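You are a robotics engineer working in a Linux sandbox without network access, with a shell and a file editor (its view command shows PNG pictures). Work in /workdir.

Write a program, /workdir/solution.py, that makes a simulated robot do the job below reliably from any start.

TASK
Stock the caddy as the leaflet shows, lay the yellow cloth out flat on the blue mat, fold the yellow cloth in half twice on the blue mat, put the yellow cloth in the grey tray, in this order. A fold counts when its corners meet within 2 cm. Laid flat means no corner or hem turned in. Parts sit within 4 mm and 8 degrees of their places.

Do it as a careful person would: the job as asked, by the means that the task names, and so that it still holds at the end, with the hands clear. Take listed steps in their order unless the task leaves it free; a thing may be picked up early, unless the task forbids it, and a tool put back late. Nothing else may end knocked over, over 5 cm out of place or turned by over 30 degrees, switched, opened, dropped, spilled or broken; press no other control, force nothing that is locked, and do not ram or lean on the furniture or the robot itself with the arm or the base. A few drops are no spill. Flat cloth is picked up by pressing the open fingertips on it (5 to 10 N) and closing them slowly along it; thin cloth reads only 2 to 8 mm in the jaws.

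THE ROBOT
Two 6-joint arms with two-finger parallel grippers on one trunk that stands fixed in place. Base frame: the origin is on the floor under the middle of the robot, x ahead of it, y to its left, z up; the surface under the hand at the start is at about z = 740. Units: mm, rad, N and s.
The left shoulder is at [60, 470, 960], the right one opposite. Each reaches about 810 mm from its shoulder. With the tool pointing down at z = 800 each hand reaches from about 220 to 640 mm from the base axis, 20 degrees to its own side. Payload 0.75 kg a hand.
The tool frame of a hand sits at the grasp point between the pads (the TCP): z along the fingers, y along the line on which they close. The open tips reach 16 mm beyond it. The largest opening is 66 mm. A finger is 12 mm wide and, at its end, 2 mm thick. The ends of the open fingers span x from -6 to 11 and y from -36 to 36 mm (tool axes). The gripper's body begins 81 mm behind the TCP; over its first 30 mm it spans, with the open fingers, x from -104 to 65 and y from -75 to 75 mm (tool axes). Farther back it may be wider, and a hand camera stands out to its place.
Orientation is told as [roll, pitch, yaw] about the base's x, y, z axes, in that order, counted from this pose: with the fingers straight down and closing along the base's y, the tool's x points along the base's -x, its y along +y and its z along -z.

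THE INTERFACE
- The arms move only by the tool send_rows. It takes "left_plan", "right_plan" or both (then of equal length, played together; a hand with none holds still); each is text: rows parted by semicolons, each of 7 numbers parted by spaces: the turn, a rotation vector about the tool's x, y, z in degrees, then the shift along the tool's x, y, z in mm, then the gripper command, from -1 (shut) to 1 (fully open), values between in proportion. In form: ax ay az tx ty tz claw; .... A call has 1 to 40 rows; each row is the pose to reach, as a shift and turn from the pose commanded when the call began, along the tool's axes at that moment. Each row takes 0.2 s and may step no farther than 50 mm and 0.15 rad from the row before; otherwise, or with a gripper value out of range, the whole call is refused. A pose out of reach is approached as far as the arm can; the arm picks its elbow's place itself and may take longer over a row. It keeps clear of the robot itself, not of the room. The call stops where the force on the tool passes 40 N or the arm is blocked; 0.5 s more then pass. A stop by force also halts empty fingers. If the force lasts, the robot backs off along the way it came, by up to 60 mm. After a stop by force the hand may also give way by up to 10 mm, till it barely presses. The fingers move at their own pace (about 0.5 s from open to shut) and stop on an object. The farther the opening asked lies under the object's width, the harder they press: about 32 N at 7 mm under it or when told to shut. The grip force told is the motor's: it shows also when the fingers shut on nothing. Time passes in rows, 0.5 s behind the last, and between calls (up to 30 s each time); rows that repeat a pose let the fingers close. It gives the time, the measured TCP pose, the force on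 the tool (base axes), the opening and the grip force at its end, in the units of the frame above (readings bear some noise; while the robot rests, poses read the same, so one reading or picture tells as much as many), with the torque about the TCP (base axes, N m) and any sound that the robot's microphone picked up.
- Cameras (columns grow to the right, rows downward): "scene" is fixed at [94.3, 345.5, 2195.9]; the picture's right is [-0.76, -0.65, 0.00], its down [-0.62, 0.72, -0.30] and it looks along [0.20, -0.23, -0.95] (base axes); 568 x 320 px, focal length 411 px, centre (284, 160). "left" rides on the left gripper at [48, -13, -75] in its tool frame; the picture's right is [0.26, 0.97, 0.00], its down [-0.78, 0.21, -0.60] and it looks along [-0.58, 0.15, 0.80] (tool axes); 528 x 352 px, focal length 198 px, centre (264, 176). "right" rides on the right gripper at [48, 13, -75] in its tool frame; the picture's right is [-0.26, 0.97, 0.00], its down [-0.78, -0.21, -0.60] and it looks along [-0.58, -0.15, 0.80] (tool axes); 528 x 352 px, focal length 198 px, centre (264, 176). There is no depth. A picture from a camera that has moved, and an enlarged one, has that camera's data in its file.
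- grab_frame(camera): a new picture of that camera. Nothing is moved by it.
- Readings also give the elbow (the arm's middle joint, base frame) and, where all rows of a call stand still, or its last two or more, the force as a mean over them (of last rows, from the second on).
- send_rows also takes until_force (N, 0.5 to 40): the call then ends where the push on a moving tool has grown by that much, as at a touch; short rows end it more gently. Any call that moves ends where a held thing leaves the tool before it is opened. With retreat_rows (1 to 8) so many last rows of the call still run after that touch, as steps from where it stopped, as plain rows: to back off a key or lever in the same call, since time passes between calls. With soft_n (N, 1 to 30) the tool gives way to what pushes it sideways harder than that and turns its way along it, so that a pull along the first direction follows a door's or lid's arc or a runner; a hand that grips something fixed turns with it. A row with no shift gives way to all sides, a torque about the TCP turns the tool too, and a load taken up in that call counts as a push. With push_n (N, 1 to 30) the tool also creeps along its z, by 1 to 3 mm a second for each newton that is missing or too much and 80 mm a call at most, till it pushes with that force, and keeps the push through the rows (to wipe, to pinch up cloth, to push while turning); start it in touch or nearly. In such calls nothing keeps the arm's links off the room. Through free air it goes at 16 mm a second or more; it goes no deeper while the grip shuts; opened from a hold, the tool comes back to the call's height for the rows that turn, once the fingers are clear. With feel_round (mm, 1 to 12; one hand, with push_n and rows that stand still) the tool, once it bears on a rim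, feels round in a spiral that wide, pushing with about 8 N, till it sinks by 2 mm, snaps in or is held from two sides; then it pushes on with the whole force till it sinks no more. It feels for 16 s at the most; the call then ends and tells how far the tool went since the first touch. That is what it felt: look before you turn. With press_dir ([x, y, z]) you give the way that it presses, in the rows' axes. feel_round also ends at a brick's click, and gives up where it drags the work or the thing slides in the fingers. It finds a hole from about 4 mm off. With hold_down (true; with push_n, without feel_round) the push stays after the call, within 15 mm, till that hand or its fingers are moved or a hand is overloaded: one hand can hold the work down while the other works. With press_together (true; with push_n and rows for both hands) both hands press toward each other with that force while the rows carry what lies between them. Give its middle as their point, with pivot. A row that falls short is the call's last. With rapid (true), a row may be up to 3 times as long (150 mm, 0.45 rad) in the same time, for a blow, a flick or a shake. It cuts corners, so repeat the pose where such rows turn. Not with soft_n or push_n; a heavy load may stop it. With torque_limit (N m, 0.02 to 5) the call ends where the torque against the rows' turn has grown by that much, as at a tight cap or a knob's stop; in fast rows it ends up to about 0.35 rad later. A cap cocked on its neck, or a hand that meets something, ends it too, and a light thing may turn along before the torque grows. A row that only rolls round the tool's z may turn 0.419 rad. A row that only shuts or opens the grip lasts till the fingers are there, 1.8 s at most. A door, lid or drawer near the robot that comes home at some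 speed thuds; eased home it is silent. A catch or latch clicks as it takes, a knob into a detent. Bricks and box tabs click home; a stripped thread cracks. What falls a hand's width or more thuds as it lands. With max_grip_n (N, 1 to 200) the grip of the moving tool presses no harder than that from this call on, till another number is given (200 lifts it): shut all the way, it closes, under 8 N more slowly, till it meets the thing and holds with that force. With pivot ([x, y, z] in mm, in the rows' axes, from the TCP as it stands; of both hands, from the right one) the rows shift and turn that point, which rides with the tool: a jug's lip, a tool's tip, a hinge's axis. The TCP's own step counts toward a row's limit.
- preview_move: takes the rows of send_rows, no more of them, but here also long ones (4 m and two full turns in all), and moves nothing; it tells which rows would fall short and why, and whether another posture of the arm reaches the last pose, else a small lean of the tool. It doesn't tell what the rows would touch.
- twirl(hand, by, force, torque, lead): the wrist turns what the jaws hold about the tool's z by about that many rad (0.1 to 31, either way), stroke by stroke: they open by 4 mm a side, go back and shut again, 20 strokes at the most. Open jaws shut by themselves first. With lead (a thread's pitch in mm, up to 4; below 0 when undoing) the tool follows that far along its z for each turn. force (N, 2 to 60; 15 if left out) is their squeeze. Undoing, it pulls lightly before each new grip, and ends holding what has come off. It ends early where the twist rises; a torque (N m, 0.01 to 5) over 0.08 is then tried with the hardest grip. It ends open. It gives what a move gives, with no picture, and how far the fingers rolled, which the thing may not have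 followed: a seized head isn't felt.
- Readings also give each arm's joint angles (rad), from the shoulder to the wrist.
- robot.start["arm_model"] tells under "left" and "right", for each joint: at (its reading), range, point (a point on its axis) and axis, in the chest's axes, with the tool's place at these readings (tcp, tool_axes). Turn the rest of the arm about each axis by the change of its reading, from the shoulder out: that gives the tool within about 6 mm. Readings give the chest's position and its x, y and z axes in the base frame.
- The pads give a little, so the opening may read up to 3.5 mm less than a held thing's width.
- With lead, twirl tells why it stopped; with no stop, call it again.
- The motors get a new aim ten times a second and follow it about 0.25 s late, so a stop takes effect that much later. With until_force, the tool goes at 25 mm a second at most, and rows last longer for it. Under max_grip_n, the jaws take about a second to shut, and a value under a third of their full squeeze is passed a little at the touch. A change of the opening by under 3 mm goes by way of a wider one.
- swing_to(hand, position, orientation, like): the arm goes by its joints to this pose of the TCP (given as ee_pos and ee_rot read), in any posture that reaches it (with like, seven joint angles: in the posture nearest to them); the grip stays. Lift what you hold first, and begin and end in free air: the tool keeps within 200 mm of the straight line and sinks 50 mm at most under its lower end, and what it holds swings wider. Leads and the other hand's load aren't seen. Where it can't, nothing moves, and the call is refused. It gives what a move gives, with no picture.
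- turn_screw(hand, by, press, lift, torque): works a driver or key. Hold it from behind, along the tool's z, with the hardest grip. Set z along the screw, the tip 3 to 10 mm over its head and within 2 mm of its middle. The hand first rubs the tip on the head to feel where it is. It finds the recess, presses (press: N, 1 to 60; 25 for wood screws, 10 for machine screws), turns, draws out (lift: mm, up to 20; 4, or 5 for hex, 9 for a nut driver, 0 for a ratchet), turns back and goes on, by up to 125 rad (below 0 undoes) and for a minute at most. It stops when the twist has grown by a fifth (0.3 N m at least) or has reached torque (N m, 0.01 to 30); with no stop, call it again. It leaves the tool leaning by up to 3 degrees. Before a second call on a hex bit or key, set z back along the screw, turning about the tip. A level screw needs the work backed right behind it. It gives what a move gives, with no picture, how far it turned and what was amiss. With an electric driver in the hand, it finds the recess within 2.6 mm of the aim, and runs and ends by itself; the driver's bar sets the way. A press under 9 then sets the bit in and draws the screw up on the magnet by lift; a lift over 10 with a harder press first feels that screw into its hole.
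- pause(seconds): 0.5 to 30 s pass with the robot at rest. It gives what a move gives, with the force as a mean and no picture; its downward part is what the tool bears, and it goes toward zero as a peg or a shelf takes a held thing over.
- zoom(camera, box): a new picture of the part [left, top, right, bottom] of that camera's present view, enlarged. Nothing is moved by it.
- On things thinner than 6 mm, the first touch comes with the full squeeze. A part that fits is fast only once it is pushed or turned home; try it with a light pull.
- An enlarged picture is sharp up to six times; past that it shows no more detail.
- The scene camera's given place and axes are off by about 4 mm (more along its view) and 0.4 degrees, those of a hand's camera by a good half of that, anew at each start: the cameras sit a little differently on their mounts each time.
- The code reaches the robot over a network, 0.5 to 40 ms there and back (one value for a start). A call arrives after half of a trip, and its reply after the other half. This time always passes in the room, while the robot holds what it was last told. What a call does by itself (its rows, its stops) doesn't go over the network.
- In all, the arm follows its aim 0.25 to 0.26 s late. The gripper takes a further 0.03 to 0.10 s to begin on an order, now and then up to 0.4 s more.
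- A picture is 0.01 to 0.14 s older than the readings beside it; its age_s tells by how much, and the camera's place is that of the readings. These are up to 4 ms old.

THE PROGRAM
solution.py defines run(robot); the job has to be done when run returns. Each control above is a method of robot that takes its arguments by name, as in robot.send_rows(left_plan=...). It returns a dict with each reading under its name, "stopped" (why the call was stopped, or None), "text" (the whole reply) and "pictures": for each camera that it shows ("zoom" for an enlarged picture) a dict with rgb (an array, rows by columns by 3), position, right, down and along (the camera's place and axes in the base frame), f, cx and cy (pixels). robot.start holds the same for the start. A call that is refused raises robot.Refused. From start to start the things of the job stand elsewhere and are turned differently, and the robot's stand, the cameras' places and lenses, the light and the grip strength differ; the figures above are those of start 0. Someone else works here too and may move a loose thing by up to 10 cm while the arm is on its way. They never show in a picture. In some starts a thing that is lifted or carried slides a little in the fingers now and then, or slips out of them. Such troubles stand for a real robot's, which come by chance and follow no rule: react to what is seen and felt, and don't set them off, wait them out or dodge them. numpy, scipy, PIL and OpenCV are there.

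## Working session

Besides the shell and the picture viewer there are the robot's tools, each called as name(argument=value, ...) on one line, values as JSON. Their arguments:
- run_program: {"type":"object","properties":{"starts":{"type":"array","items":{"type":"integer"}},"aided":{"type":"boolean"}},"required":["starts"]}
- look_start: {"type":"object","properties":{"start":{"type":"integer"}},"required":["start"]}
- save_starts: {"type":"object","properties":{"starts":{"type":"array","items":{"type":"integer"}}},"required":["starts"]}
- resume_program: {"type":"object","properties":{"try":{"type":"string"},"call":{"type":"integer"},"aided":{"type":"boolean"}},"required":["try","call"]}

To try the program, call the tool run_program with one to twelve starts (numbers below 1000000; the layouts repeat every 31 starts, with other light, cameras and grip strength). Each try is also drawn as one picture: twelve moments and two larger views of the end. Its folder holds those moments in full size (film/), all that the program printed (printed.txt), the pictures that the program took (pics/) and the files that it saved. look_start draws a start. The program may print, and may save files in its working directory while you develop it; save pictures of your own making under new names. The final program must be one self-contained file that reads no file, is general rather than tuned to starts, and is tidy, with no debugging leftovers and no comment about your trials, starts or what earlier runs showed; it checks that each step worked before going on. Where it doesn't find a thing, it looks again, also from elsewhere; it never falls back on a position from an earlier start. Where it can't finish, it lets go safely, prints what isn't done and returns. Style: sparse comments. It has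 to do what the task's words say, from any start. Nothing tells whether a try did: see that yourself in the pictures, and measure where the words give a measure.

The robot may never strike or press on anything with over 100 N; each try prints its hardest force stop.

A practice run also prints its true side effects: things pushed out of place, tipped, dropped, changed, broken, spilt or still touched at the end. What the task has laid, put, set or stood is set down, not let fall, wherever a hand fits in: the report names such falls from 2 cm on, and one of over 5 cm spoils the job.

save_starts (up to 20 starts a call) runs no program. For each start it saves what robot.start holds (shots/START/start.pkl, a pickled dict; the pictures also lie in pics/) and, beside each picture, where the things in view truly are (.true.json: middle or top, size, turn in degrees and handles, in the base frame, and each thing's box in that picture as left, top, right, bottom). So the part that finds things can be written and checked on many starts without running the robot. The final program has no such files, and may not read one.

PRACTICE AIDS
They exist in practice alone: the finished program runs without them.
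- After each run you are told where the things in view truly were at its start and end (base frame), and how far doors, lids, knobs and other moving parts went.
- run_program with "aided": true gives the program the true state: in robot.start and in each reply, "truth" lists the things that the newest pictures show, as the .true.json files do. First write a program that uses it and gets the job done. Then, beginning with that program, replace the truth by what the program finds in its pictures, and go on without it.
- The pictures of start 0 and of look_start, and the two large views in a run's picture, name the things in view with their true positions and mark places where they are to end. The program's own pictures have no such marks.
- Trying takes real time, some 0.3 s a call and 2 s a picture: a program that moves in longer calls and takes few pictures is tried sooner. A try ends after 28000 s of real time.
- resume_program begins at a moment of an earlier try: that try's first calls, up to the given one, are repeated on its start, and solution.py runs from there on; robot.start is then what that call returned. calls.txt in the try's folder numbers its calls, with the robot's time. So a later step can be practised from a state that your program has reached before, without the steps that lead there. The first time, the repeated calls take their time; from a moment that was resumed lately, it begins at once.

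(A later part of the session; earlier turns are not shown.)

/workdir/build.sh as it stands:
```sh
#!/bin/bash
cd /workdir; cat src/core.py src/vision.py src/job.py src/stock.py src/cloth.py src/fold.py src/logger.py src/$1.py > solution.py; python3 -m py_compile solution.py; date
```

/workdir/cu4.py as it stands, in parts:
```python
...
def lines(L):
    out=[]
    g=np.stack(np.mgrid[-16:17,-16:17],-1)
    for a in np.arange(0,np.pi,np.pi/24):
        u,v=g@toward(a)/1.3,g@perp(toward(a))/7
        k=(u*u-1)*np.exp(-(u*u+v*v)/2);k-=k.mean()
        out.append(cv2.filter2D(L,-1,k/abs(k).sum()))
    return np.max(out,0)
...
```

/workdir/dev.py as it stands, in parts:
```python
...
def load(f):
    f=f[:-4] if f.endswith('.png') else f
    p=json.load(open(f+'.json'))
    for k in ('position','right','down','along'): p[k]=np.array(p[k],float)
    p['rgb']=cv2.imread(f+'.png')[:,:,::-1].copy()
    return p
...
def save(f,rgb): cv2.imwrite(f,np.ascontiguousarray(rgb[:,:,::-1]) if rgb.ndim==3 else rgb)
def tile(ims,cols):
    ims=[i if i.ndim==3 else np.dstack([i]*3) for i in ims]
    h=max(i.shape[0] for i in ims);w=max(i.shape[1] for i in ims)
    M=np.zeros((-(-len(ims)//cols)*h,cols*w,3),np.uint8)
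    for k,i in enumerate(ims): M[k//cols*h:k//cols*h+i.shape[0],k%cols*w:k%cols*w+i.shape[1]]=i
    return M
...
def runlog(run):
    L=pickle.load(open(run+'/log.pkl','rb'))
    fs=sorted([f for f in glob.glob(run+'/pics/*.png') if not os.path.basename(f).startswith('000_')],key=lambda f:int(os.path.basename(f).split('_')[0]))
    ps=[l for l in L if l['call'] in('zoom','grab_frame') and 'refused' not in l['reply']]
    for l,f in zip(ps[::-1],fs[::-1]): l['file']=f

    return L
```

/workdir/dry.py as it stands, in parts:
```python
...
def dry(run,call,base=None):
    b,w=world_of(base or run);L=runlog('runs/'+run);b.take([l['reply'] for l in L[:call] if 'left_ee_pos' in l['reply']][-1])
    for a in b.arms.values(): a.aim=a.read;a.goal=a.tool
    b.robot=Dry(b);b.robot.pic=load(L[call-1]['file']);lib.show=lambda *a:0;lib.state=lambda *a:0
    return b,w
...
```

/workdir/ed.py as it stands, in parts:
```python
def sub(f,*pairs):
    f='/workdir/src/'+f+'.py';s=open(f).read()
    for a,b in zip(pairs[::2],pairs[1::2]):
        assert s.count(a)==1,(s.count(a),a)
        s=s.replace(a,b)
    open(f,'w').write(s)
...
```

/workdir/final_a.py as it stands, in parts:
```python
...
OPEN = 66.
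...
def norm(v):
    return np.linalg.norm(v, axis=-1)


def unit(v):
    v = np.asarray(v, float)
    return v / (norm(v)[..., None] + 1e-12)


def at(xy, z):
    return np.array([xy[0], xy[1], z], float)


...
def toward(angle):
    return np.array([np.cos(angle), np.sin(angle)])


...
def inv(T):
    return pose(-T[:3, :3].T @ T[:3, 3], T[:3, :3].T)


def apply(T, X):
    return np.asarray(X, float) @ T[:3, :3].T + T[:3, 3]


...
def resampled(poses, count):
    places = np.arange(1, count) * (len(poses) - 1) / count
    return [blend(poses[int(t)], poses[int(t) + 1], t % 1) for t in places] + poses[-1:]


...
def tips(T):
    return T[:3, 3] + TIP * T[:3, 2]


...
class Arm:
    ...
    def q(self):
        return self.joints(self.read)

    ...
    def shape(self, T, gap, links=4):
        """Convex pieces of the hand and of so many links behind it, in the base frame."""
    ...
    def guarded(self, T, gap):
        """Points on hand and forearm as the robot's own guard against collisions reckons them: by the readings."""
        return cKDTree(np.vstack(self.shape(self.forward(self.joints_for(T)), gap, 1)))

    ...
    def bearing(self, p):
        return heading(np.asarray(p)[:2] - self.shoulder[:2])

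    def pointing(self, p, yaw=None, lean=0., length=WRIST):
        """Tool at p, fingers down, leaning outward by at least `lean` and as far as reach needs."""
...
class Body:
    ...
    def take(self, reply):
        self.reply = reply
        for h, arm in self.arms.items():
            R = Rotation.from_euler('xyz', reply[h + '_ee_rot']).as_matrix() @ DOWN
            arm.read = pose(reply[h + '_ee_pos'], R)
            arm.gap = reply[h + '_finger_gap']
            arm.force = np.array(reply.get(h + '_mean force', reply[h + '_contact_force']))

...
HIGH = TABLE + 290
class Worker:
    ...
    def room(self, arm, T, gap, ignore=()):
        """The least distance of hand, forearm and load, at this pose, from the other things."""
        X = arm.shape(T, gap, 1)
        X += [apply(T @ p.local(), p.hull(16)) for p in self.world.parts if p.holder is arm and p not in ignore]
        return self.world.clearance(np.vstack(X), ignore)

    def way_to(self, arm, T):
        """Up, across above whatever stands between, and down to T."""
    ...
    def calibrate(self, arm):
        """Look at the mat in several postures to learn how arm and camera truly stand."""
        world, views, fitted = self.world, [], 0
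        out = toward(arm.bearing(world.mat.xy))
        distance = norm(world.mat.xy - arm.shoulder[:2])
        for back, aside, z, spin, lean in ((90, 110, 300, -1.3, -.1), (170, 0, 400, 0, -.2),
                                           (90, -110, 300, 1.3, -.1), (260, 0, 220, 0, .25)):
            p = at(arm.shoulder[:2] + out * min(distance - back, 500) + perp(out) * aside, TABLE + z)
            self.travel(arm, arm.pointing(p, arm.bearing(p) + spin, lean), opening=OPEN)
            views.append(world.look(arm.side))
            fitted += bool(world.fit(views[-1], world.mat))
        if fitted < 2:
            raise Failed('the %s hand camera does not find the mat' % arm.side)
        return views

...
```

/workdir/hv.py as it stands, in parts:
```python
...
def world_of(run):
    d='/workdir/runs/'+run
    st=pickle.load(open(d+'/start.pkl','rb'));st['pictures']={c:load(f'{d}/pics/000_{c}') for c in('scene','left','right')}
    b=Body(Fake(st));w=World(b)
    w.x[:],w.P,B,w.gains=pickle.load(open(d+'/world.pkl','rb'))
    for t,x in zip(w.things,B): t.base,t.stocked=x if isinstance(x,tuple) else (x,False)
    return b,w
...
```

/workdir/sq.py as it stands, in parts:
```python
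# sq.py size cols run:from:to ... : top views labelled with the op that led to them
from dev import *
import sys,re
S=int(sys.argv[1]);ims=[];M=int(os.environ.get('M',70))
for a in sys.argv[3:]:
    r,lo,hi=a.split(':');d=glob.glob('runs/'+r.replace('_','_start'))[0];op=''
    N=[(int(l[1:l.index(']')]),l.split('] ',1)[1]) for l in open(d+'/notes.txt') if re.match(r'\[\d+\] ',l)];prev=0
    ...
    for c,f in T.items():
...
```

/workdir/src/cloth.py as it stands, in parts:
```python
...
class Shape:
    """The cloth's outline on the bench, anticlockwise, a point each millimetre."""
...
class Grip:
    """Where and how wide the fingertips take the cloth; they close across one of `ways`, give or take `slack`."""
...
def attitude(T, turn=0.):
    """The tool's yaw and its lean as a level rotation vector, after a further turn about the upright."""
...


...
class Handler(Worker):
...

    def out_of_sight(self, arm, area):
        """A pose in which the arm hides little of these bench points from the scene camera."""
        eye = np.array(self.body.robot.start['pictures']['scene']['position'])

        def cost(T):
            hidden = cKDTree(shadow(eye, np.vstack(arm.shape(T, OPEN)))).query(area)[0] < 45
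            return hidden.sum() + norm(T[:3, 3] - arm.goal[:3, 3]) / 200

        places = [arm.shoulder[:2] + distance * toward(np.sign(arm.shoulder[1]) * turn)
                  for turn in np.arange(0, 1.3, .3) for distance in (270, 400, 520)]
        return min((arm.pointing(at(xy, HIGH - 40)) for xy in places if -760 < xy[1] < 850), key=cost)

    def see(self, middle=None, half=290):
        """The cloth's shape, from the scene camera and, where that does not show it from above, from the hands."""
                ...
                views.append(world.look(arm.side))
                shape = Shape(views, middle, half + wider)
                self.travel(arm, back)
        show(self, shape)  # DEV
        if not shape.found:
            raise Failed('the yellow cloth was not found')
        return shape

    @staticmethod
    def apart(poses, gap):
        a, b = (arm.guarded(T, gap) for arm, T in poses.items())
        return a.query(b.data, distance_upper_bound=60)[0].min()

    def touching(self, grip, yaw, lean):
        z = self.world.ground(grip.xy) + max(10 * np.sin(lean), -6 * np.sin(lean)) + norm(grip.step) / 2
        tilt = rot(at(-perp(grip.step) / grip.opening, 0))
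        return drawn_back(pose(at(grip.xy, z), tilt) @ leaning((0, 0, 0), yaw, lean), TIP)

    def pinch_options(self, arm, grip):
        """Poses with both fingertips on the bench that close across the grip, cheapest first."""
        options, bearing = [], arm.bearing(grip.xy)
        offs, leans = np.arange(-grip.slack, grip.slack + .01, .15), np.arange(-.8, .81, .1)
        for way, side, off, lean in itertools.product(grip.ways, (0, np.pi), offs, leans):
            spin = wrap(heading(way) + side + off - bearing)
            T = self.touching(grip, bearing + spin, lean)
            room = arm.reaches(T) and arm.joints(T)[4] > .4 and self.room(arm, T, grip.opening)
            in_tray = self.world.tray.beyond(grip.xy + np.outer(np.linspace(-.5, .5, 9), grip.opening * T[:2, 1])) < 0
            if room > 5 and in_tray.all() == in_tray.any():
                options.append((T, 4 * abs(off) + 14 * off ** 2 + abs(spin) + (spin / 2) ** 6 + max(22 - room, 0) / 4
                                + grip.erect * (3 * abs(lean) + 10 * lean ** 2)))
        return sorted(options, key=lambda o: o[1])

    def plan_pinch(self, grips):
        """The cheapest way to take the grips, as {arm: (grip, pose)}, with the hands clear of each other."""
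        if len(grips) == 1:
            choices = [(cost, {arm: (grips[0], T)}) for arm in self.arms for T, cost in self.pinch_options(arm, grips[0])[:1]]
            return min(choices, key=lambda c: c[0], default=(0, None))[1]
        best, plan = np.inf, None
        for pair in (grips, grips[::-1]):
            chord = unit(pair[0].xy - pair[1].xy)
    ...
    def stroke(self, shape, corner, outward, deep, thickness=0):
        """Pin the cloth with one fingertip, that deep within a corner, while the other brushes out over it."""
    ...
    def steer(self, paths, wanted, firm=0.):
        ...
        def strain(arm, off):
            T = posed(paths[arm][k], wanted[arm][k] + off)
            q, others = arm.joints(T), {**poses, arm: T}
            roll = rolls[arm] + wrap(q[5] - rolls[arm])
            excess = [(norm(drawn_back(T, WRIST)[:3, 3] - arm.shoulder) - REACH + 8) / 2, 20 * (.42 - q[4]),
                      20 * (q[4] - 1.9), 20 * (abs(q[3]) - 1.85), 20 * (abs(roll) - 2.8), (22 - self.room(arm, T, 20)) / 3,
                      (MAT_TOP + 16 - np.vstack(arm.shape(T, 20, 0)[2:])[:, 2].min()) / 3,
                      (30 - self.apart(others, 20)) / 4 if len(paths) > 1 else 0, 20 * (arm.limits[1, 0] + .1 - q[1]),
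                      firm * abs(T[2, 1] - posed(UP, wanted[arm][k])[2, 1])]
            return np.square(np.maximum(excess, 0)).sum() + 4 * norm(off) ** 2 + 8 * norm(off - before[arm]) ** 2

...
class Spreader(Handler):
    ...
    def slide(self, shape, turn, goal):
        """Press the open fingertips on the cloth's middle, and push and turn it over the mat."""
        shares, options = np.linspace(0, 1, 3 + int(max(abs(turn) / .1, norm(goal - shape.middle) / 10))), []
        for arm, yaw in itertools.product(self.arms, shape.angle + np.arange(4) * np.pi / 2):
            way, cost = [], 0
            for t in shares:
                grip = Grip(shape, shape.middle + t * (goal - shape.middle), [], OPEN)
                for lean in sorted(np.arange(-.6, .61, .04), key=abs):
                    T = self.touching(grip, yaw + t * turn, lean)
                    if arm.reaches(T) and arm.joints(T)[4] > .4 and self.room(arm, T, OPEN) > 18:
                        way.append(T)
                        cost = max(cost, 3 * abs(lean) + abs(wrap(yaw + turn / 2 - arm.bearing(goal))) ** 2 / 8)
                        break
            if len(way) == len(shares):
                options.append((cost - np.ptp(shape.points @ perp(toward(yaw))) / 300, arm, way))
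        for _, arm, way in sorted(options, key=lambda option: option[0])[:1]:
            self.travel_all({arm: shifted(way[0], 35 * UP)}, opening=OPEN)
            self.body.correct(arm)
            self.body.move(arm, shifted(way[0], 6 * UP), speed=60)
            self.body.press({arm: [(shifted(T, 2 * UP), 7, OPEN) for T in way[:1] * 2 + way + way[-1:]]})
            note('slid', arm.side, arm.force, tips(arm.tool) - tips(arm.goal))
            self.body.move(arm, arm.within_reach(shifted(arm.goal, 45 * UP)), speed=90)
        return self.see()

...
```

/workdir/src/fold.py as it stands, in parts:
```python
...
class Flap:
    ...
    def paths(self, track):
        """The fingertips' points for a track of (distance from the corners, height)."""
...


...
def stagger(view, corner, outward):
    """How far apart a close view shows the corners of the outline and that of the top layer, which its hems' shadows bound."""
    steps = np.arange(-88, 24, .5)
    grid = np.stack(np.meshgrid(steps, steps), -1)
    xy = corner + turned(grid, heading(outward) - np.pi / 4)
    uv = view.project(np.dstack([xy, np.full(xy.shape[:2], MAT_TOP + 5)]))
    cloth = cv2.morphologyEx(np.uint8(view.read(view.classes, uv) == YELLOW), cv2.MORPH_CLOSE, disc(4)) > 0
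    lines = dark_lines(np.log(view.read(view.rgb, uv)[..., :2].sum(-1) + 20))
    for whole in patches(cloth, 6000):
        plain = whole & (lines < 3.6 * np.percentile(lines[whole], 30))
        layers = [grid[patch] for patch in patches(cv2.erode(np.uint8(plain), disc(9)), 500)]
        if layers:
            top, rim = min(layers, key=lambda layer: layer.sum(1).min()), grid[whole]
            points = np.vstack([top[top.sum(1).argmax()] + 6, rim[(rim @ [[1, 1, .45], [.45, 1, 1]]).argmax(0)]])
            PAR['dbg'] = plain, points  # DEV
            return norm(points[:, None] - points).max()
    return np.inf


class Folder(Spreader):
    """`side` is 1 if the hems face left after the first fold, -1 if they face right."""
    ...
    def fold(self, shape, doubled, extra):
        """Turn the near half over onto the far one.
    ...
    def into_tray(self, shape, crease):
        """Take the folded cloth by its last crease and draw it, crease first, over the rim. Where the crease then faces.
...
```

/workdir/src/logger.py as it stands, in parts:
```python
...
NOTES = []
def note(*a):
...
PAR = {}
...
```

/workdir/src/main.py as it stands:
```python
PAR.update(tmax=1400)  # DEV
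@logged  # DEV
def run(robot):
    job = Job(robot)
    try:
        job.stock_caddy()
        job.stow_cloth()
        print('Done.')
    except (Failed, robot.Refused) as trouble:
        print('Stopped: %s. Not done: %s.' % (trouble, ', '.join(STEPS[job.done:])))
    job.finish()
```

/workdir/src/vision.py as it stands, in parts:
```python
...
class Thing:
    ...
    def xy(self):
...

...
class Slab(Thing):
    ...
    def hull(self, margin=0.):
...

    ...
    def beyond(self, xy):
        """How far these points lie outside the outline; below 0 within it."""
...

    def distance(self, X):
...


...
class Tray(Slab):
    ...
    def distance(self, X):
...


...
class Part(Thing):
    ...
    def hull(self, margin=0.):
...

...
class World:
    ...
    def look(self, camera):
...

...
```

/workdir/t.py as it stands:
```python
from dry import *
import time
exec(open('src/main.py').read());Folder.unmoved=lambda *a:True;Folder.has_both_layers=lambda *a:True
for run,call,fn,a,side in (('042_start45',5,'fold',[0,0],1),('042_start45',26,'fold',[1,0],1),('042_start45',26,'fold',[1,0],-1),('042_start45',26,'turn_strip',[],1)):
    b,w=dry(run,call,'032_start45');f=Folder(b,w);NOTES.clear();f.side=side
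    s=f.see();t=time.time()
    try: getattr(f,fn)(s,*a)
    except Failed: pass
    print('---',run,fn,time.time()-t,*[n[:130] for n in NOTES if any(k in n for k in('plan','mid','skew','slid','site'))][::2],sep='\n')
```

```bash
cd /workdir && awk -F'[][]' '$2>=694 && $2<=722' runs/113_start229/notes.txt | grep -E "plan|steer|mid|site|MOVED" | cut -c1-150; grep site runs/113_start229/notes.txt | head -3; python3 - <<'E'
from hv import *
b,w=world_of('113_start229')
print(w.caddy.xy,w.caddy.yaw,w.mat.xy,[(p.name,p.xy.round()) for p in w.parts])
L=runlog('runs/113_start229')
for c in (711,714,717,718):
    b.take(L[c-1]['reply']);k=Worker(b,w);print(c,k.room(b.left,b.left.tool,4),tips(b.left.tool),L[c-1]['reply']['left_contact_force'])
for c in (233,400,600,712,717,720):
  print(c,[(t['name'][:8],t.get('top') or t.get('middle')) for t in L[c-1]['reply']['truth'] if 'caddy' in t['name'] or 'alcohol' in t['name']])
E
sed -n '/def clearance/,/^$/p' src/vision.py
```

```text
[698] plan 14.86 [('left', [342.0, -39.0], -8, 6, 40), ('right', [333.0, -137.0], 8, 22, 40)]
[707] steer room [60, 60] apart 30.46 short [0, 0] end [[0, 3, -1], [-2, 1, -1]]
[708] mid tips [[293, -33, 867], [287, -131, 868]] C [[292, -7, 864], [478, -11, 755], [486, -13, 755], [294, -25, 881]]
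[710] steer room [51, 60] apart 30.35 short [0, 0] end [[3, -15, 0], [0, 1, 0]]
[711] mid tips [[403, -28, 832], [396, -124, 828]] C [[400, -3, 822], [483, -12, 754], [492, -15, 755], [406, -15, 843]]
[713] steer room [22, 60] apart 35.23 short [0, 0] end [[10, -1, -29], [0, -2, -3]]
[714] mid tips [[436, -28, 792], [428, -126, 794]] C [[427, -6, 781], [484, -12, 754], [492, -15, 755], [435, -16, 803]]
[716] steer room [21, 60] apart 50.32 short [0, 0] end [[-12, -16, -25], [0, -2, -2]]
[717] mid tips [[461, -51, 817], [448, -123, 770]] C [[453, -30, 800], [484, -12, 754], [493, -15, 755], [461, -35, 824]]
[717] steer room [12, 60] apart 49.67 short [0, 0] end [[-7, -13, -18], [-2, 0, -1]]
[720] steer room [9, 56] apart 27.75 short [0, 0] end [[13, 22, -23], [4, 5, 1]]
[232] site 171.57 [440.34 -77.37] 0.00
[384] site 20.32 [464.34 -89.37] 0.00
[484] site 20.32 [464.34 -89.37] 0.00
[415.06 177.49] 1.066892135666406 [482.34 -35.37] [('alcohol dispenser', array([363., 138.])), ('flux remover can', array([394., 197.])), ('lacquer bottle', array([422., 249.])), ('swab tube', array([418., 107.])), ('flux bottle', array([449., 167.])), ('solder tube', array([478., 218.]))]
711 56.98859527921861 [402.75 -27.61 832.1 ] [-6.7, 6.7, 0.4]
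714 20.913276665609885 [435.66 -28.41 791.61] [-7.3, 6.6, 1.0]
717 12.640836712201365 [460.77 -50.81 816.61] [-9.3, 4.1, 31.3]
718 19.258547156999438 [470.16 -50.47 818.44] [0.7, -0.7, -0.3]
233 [('cleaning', None), ('alcohol ', None)]
400 [('cleaning', None), ('alcohol ', None)]
600 [('cleaning', None), ('alcohol ', None)]
712 [('cleaning', None), ('alcohol ', None)]
717 [('cleaning', None), ('alcohol ', None)]
720 [('cleaning', None), ('alcohol ', None)]
    def clearance(self, X, ignore=()):
        """The least distance from these points to anything that stands on the bench."""
        least = min(60., np.maximum(X[:, 0] - PLINTH[0], X[:, 2] - PLINTH[1]).min())
        for thing in self.things[1:]:
            if thing.base is not None and thing not in ignore and not thing.holder:
                local = apply(inv(thing.pose), X)
                local = local[norm(local[:, :2]) < thing.radius + least]
                least = thing.distance(local).min(initial=least)
        return least
```

```bash
cd /workdir && python3 - <<'E'
from hv import *
b,w=world_of('113_start229')
L=runlog('runs/113_start229')
for c in (714,717,718):
    b.take(L[c-1]['reply']);a=b.left;T=a.tool
    print(c,np.degrees(attitude(T)),L[c-1]['reply']['left_wrist_torque'],a.q)
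    for t in w.things[2:]:
        if t.base is None: continue
        for i,X in enumerate(a.shape(T,4,2)):
            d=t.distance(apply(inv(t.pose),X))
            if d.min()<32: print('  ',t.name,i,d.min().round(),X[d.argmin()].round(),apply(inv(T),X[d.argmin()]).round())
for p in w.parts: print(p.name,apply(p.pose,p.hull(8))[:,2].max(), apply(inv(T),at(p.xy,apply(p.pose,p.hull(8))[:,2].max())))
E
grep -n "MOVED" runs/113_start229/notes.txt | cut -c1-100 | head; cat st.py
```

```text
714 [-265.24  -17.58    2.89] [0.0, 0.08, -0.04] [-0.81  1.06  0.71 -0.35  1.24 -2.38]
   swab tube 6 21.0 [440. 108. 873.] [-105.   -8. -103.]
717 [-269.36  -33.66    6.7 ] [4.75, 0.09, 0.27] [-0.73  1.09  0.65 -0.65  1.17 -2.12]
   swab tube 6 13.0 [445. 103. 860.] [-105.   24. -103.]
718 [-269.34  -34.73    5.89] [-0.04, 0.0, 0.05] [-0.71  1.11  0.62 -0.66  1.17 -2.11]
   swab tube 6 19.0 [453. 104. 859.] [-105.   24. -103.]
alcohol dispenser 854.335559299162 [-138.87  114.15 -110.02]
flux remover can 880.15280584076 [-171.79   87.23 -167.88]
lacquer bottle 846.1218103186472 [-232.38   56.43 -172.2 ]
swab tube 860.8065604224906 [-107.87   59.34 -103.31]
flux bottle 855.6238069640885 [-158.37   29.23 -135.85]
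solder tube 832.2737949853174 [-212.68   -0.51 -148.74]
from dev import *
import sys,re
for d in sorted(glob.glob('runs/'+sys.argv[1]+'*')):
    L=runlog(d);N=[(int(l[1:l.index(']')]),l.split('] ',1)[1].strip()) for l in open(d+'/notes.txt') if re.match(r'\[\d+\] (DO|==)',l)];last={};cloth=False
    for i,l in enumerate(L):
        r=l['reply'];s=r.get('stopped') or r.get('refused');ph=' '.join(([n for c,n in N if c<=i] or [''])[-1].split()[:2]);cloth|='flatten' in ph
        if s and ('left the tool' not in s or len(sys.argv)>2):
            h='right' if 'right' in s else 'left';print(d.split('start')[1],i+1,ph,s[11:62],len(l['args'].get(h+'_plan','').split(';')),np.round(r.get(h+'_ee_pos',0)),r.get('left_finger_gap'),r.get('right_finger_gap'))
        for t in r.get('truth',[]):
            if t['name'] in('cleaning caddy','grey tray','leaflet'):
                c=np.array(t['centre']);p=last.get(t['name'],c);last[t['name']]=c
                if np.linalg.norm(c-p)>2.5: print(d.split('start')[1],i+1,ph,'MOVED',t['name'],c-p,np.round(r.get('left_ee_pos',0)),np.round(r.get('right_ee_pos',0)))
```

```bash
cd /workdir && for a in "229 372" "230 410" "232 558" "251 375"; do set -- $a; echo "== $1"; awk -F'[][]' -v a=$2 '$2>=a-1 && $2<=a+1' runs/113_start$1/notes.txt | grep -E "^\[" | cut -c1-135; done; python3 - <<'E'
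from hv import *
b,w=world_of('113_start229');print(b.left.limits)
for r,c,h in ((229,372,'left'),(230,410,'right'),(232,558,'right'),(251,375,'right'),(232,7,'left')):
    L=runlog('runs/113_start%d'%r);print(L[c-1]['reply'][h+'_joint angles'],L[c-1]['reply'][h+'_ee_pos'],len(L[c-1]['args'][h+'_plan'].split(';')))
E
```

```text
== 229
[371] let go tips [[433, 44, 790], [426, -185, 792]] C [[443, 68, 750], [438, -204, 757], [461, -217, 743], [470, 60, 756]]
[371] steer room [7, 60] apart 36.16 short [0, 0] end [[16, 7, 37], [0, 1, 0]]
[372] CUT ]
== 230
[409] steer room [28, 54] apart inf short [0, 0] end [[31, -34, -16], [-36, 41, -21]]
[410] CUT 
== 232
[557] mid tips [[427, 36, 768], [434, -50, 768]] C [[465, -74, 754], [455, -79, 745], [430, -76, 764], [448, -69, 787]]
[557] steer room [60, 60] apart 51.64 short [0, 0] end [[1, -11, -1], [-2, 6, -1]]
[558] CUT 
== 251
[374] mid tips [[437, 61, 767], [431, -10, 768]] C [[439, 85, 774], [457, 83, 752], [463, 80, 752], [445, 81, 777]]
[374] steer room [60, 60] apart 59.84 short [0, 0] end [[11, -12, -4], [-2, 1, -1]]
[375] CUT 
[[-3.05  3.05]
 [-1.82  1.22]
 [ 0.03  3.11]
 [-3.05  3.05]
 [-1.83  2.2 ]
 [-3.05  3.05]]
[1.101, 1.211, 0.0, 0.723, -0.675, 1.485, -1.199] [416.2, 42.5, 751.3] 26
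[0.449, 1.23, 0.0, 0.651, 0.801, 1.29, -0.684] [541.4, -85.6, 768.8] 17
[0.552, 1.229, 0.0, 0.66, 0.726, 1.562, -0.983] [452.4, -72.6, 767.9] 12
[0.593, 1.23, 0.0, 0.721, 0.915, 1.389, -1.038] [446.3, -22.2, 768.1] 12
[0.885, 0.445, 0.0, 0.702, 0.017, 2.189, -0.122] [322.7, 144.9, 1133.1] 15
```

```bash
cd /workdir && python3 - <<'E'
from ed import *
sub('fold',"3.6 * np.percentile(lines[whole], 30)","3.6 * max(np.percentile(lines[whole], 30), .13)")
sub('job',"(170, 0, 400, 0, -.2)","(170, 0, 385, 0, -.1)")
sub('cloth',"(22 - self.room(arm, T, 20)) / 3,","(27 - self.room(arm, T, 20)) / 3,",
"20 * (arm.limits[1, 0] + .1 - q[1]),","30 * (q[1] + .08 - arm.limits[1, 1]),",
'''    def out_of_sight(self, arm, area):''','''    @staticmethod
    def apart(poses, gap):
        a, b = (arm.guarded(T, gap) for arm, T in poses.items())
        return a.query(b.data, distance_upper_bound=60)[0].min()

    def crowded(self, poses):
        """Whether the hands would meet on their ways to these poses."""
        ways = [resampled([arm.goal, *self.way_to(arm, poses[arm])], 16) if arm in poses else [arm.goal] * 16 for arm in self.arms]
        return min(self.apart(dict(zip(self.arms, pair)), OPEN) for pair in zip(*ways)) < 36

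    def travel_all(self, poses, **options):
        """Hands that would meet first draw back, and take up their new attitudes there."""
        def aside(arm, T):
            return arm.pointing(at(arm.shoulder[:2] + 360 * toward(arm.bearing(T[:2, 3])), HIGH - 70), attitude(T)[0])

        if self.crowded(poses):
            note('CROWDED')
            super().travel_all({arm: aside(arm, arm.goal) for arm in self.arms if not arm.grips})
            if self.crowded(poses):
                super().travel_all({arm: aside(arm, T) for arm, T in poses.items()})
                note('STILL', self.crowded(poses))
        super().travel_all(poses, **options)

    def out_of_sight(self, arm, area):''','''    @staticmethod
    def apart(poses, gap):
        a, b = (arm.guarded(T, gap) for arm, T in poses.items())
        return a.query(b.data, distance_upper_bound=60)[0].min()

    def touching(''','''    def touching(''')
E
cat ed.py; grep -n "def apart" src/cloth.py; cat t2.py
```

```text
def sub(f,*pairs):
    f='/workdir/src/'+f+'.py';s=open(f).read()
    for a,b in zip(pairs[::2],pairs[1::2]):
        assert s.count(a)==1,(s.count(a),a)
        s=s.replace(a,b)
    open(f,'w').write(s)
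def redef(f,name,new):
    """replace the def/class that begins with `name` (with its indent)"""
    f='/workdir/src/'+f+'.py';L=open(f).read().split('\n')
    k=[i for i,l in enumerate(L) if l.startswith(name)];assert len(k)==1,(name,k)
    i=k[0];ind=len(name)-len(name.lstrip());j=i+1
    while j<len(L) and (not L[j].strip() or len(L[j])-len(L[j].lstrip())>ind): j+=1
    while not L[j-1].strip(): j-=1
    L[i:j]=new.strip('\n').split('\n') if new else []
    open(f,'w').write('\n'.join(L))
183:    def apart(poses, gap):
from dry import *
Folder.unmoved=lambda *a:True
for run,call,held in (('111_start202',289,'c'),('112_start228',336,'c'),('112_start223',238,'e'),('112_start223',278,'e'),('112_start225',237,'e'),('111_start200',390,'e'),('111_start196',416,'q')):
    L=runlog('runs/'+run)
    while L[call-1]['args'].get('camera')!='scene': call-=1
    b,w=dry(run,call);f=Folder(b,w);NOTES.clear();s=Shape([w.look('scene')],w.mat.xy,290)
    f.held=list(s.quad[:2]) if held=='c' else list(s.points[[s.points[:,1].argmax(),s.points[:,1].argmin()]]) if held=='e' else list(s.quad[:3])
    def stop(*a): raise StopIteration
    f.pinch=stop
    try: f.flatten(s,10)
    except StopIteration: pass
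    print(run,*[n[4:150] for n in NOTES if 'moves' in n or 'plan' in n])
lib.corners=lambda w:np.zeros((4,3));PAR['tag']='';f.see=lambda *a:s;NOTES.clear();print(f.tidy(s,3,19)[1],[n[:90] for n in NOTES])
```

```bash
cd /workdir && python3 - <<'E'
from ed import *
sub('cloth',"for pair in zip(*ways)) < 36","for pair in zip(*ways)) < (34 if len(poses) > 1 else 58)",
"for arm in self.arms if not arm.grips})","for arm in self.arms if arm in poses or arm.opening > 3})")
E
cat > t3.py <<'E'
from dry import *
import time
Folder.unmoved=lambda *a:True
lib.corners=lambda w:np.zeros((4,3));PAR['tag']=''
for run,sc,call,what,side in (('113_start233',289,293,'fold',-1),('113_start233',323,325,'tidy',1),('113_start230',482,486,'tray',1),('113_start251',382,386,'tray',1),('113_start229',726,728,'tidy',1),('113_start229',694,698,'fold',1),('113_start233',323,319,'see',1)):
    L=runlog('runs/'+run)
    while L[sc-1]['args'].get('camera')!='scene': sc-=1
    b,w=dry(run,sc);s=Shape([w.look('scene')],w.mat.xy,290)
    b.take([l['reply'] for l in L[:call] if 'left_ee_pos' in l['reply']][-1])
    for a in b.arms.values(): a.aim=a.read;a.goal=a.tool
    f=Folder(b,w);f.side=1;NOTES.clear();fo=b.follow
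    def follow(paths,**k):
        n=max(map(len,paths.values()))*3;W=[resampled([a.goal,*paths[a]],n) if a in paths else [a.goal]*n for a in f.arms]
        note('go',''.join(a.side[0] for a in paths),round(min(99,min(f.apart(dict(zip(f.arms,p)),OPEN) for p in zip(*W)))),round(min(f.room(a,T,OPEN) for a,ww in zip(f.arms,W) for T in ww)));return fo(paths,**k)
    b.follow=follow
    def stop(*a): raise StopIteration
    b.correct=stop;t=time.time()
    try:
        if what=='fold': f.fold(s,True,0)
        elif what=='tidy': f.stroke(s,s.quad[0],unit(s.quad[0]-s.middle),55,4)
        elif what=='see': f.see()
        else: f.into_tray(s,np.array([-1.,0]))
    except StopIteration: pass
    print(run,what,round(time.time()-t,1),*[n[4:60] for n in NOTES if 'plan' not in n],sep=' | ')
E
python3 t3.py
```

```text
113_start233 | fold | 1.5 | CROWDED | go lr 1 57 | go lr 99 60 | STILL True | go lr 33 45 | go lr 33 48
113_start233 | tidy | 0.7 | CROWDED | go lr 99 60 | go l 99 31
113_start230 | tray | 0.5 | CROWDED | go lr 99 60 | go r 99 60 | go r 99 60
113_start251 | tray | 0.5 | CROWDED | go lr 99 60 | go r 99 60 | go r 99 60
113_start229 | tidy | 0.6 | CROWDED | go lr 99 60 | go l 99 30
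113_start229 | fold | 1.1 | CROWDED | go lr 99 60 | go lr 99 60 | STILL True | go lr 28 52 | go lr 31 44
113_start233 | see | 0.4 | go lr 99 31
```

```bash
cd /workdir && M=60 python3 sq.py 190 7 113_229:351:408 113_229:453:484 113_232:285:318 113_232:345:384 113_249:290:352; for a in "232 290 312" "232 350 378" "229 453 484"; do set -- $a; echo "== $1"; awk -F'[][]' -v a=$2 -v b=$3 '$2>=a && $2<=b' runs/113_start$1/notes.txt | grep -E "skew|up tips|mid|corner|let go|dabbed" | cut -c1-150 | sed 's/ \+/ /g; s/, /,/g'; done
```

```text
== 232
[298] up tips [[301,101,775],[314,-115,771]] C [[534,126,750],[299,121,770],[314,-129,780],[533,-152,751]]
[299] mid tips [[243,105,874],[247,-117,874]] C [[399,117,750],[241,125,869],[248,-132,882],[387,-159,751]]
[301] corner [[ 411. 135.] [ 415. -150.]] [[-10. -11.] [-23. -9.]]
[302] mid tips [[310,100,831],[302,-121,833]] C [[395,118,750],[308,120,827],[304,-135,841],[387,-159,751]]
[304] corner [[ 401. 123.] [ 391. -159.]] [[-2. -3.] [-0. -2.]]
[305] mid tips [[340,98,794],[335,-126,794]] C [[395,118,750],[338,118,789],[339,-139,803],[387,-159,751]]
[307] corner [[ 399. 120.] [ 391. -161.]] [[-1. 0.] [ 1. -0.]]
[308] mid tips [[363,97,769],[358,-126,768]] C [[395,119,750],[362,117,765],[364,-140,776],[387,-159,751]]
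[309] let go tips [[363,98,791],[357,-127,792]] C [[416,115,748],[351,120,745],[370,-135,763],[386,-159,751]]
[310] dabbed tips [[373,97,789],[369,-131,790]] C [[414,120,745],[429,103,755],[410,-159,752],[386,-161,750]]
== 232
[356] skew 5.87
[364] up tips [[298,98,770],[305,-117,761]] C [[532,-168,747],[304,-123,792],[299,120,787],[549,115,743]]
[365] mid tips [[251,108,869],[245,-108,868]] C [[401,-173,747],[245,-114,898],[252,130,885],[440,105,743]]
[367] corner [[ 420. 130.] [ 411. -152.]] [[ 18. -17.] [ -4. -19.]]
[368] mid tips [[340,94,829],[318,-121,829]] C [[404,-176,747],[323,-128,858],[347,116,846],[435,104,743]]
[370] corner [[ 438. 112.] [ 406. -171.]] [[-2. -5.] [ 1. -5.]]
[371] mid tips [[373,84,794],[352,-132,793]] C [[409,-178,747],[365,-137,821],[386,106,808],[434,104,743]]
[373] corner [[ 436. 107.] [ 407. -176.]] [[-2. -1.] [ 6. -3.]]
[374] mid tips [[396,79,766],[380,-138,767]] C [[418,-180,747],[396,-144,794],[411,101,780],[434,103,743]]
[375] let go tips [[399,86,789],[383,-143,790]] C [[414,-178,747],[418,-152,747],[407,90,791],[453,103,743]]
[376] dabbed tips [[412,86,788],[393,-143,789]] C [[413,-178,747],[435,-162,747],[391,94,767],[452,101,743]]
== 229
[453] skew -4.41
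[462] up tips [[306,31,774],[316,-191,769]] C [[317,-213,771],[306,36,804],[538,83,749],[563,-195,743]]
[463] mid tips [[287,21,877],[318,-201,875]] C [[320,-223,876],[288,26,908],[468,70,751],[490,-202,743]]
[465] corner [[ 446. 76.] [ 483. -201.]] [[20. nan] [ 9. -1.]]
[466] mid tips [[375,39,832],[400,-189,830]] C [[401,-209,832],[384,45,863],[466,70,755],[483,-202,743]]
[468] corner [[ 466. 78.] [ 493. -201.]] [[ 0. nan] [-5. -1.]]
[469] mid tips [[408,43,793],[428,-183,792]] C [[431,-202,793],[418,45,824],[465,69,757],[483,-202,743]]
[471] corner [[ 466. 77.] [ 487. -202.]] [[ 0. nan] [-1. -1.]]
[472] mid tips [[434,42,770],[451,-184,769]] C [[454,-202,770],[441,43,801],[467,69,758],[483,-202,743]]
[473] let go tips [[436,44,791],[450,-184,793]] C [[489,-204,753],[408,55,762],[483,67,752],[481,-205,743]]
[474] dabbed tips [[448,46,790],[459,-183,792]] C [[495,-209,755],[410,51,748],[491,64,744],[480,-212,743]]
```

View /workdir/v/a.png

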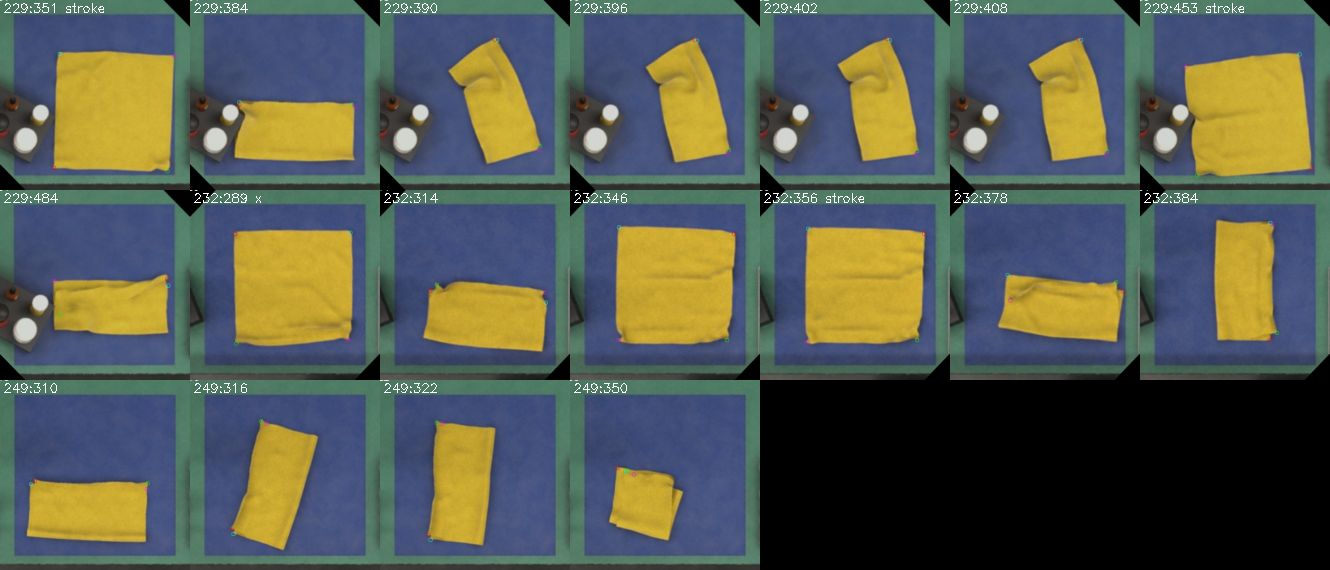

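```bash
cd /workdir && python3 - <<'E'
from ed import *
sub('cloth','''        for arm, yaw in itertools.product(self.arms, shape.angle + np.arange(4) * np.pi / 2):
            way, cost = [], 0
            for t in shares:
                grip = Grip(shape, shape.middle + t * (goal - shape.middle), [], OPEN)''','''        caddy, radius = self.world.caddy, norm(shape.points - shape.middle).max()
        detour = np.clip(radius + 20 - caddy.beyond(shape.middle), 0, 25 * abs(turn)) * unit(shape.middle - caddy.xy)
        for arm, yaw in itertools.product(self.arms, shape.angle + np.arange(4) * np.pi / 2):
            way, cost = [], 0
            for t in shares:
                grip = Grip(shape, shape.middle + t * (goal - shape.middle) + min(8 * t, 1, 2 - 2 * t) * detour, [], OPEN)''',
'push and turn it over the mat."""','push and turn it over the mat, clear of the caddy."""')
E
awk -F'[][]' '$2>=384 && $2<=410' runs/112_start221/notes.txt | cut -c1-150 | sed 's/ \+/ /g; s/, /,/g' | grep -v steer; cat pv.py; python3 - <<'E'
from dev import *
L=runlog('runs/112_start221');ims=[]
for i,l in enumerate(L):
    if i>392 and 'file' in l:
        p=cv2.resize(load(l['file'])['rgb'],(300,200));cv2.putText(p,'%d %s'%(i+1,l['args']['camera']),(3,12),0,.45,(255,255,255),1);ims.append(p)
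save('v/a.png',tile(ims[:8],4))
E
```

```text
[384] DO chord
[384] site 17.95 [553.54 12.38] 0.00
[391] stretch 378.00 [-1.22 -2.03 -1.27 -1.48 -0.39 0.05]
[406] cloth [[575 452 994] [545 517 761] [563 414 750] [551 518 771]] 0.14 994.00 area 109.75 [233 243 105 106]
[406] flaw 250.88 [159. 77. 186. 52.] [ 4. 26. 4. 4.] over 371.66 [205. 488.]
[406] moves [(0.04,'tip',0),(0.04,'tip',0),(0.04,'tip',0)] [1.0,1.0,1.0,0.7]
[408] unmoved 31.49391
# pv.py NNN size cols call|tCALL ...
from dev import *
import sys
d=glob.glob('runs/'+sys.argv[1].replace('_','_start')+'*')[0];L=runlog(d);S=int(sys.argv[2]);ims=[]
for a in sys.argv[4:]:
    p=cv2.imread(glob.glob(d+'/**/top_%03d.png'%int(a[1:]),recursive=True)[0])[...,::-1] if a[0]=='t' else load(L[int(a)-1]['file'])['rgb']
    k=S/max(p.shape);p=cv2.resize(p,None,fx=k,fy=k,interpolation=cv2.INTER_AREA);cv2.putText(p,a,(3,14),0,.45,(255,0,0),1);ims.append(p)
save('v/a.png',tile(ims,int(sys.argv[3])))
```

View /workdir/v/a.png

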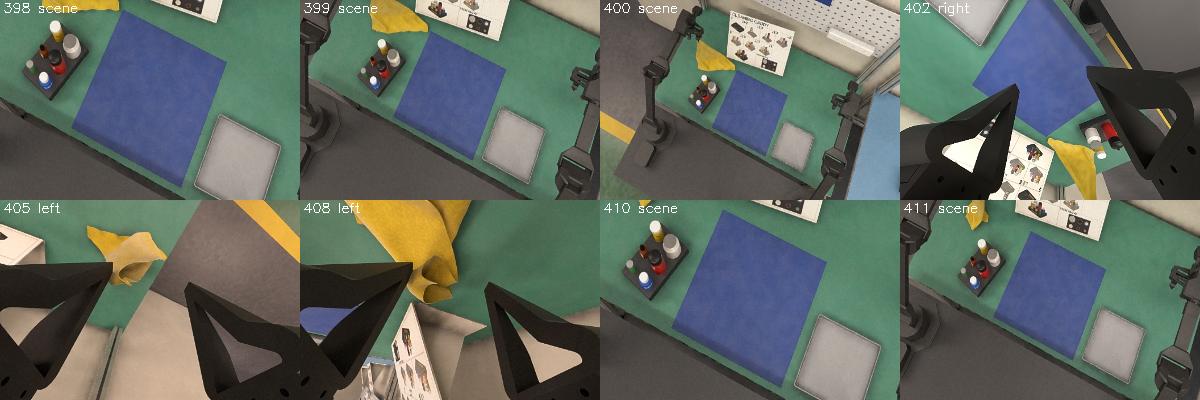

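```bash
cd /workdir && ./build.sh main && python3 t2.py | tail -2 | cut -c1-200 && python3 t.py | tail -3 | cut -c1-200
```

```text
111_start196 moves [(0.034, 'tip', 0), (0.033, 'tip', 0), (0.01, 'tip', 0)] [1.0, 1.0, 1.0, 0.25]
False ['[0] gap inf [145.17 146.35]', '[0] stroked [-4.73 -3.98 -9.5 ] [0 0 0] 63.00', '[0] ===== tidy 3d [0. 0. 0. 0.] xy [0. 0. 0. 0.] diag [0. 0.] sides [133. 139. 144. 132.] ', '[0] gap inf [145.1
[0] site 1.73 [445.02  -9.67] 0.00
[0] slid right [0 0 0] [ -4.4   -5.43 -12.36]
[0] slid right [0 0 0] [ -4.4   -5.43 -12.36]
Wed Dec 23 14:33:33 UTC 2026
```

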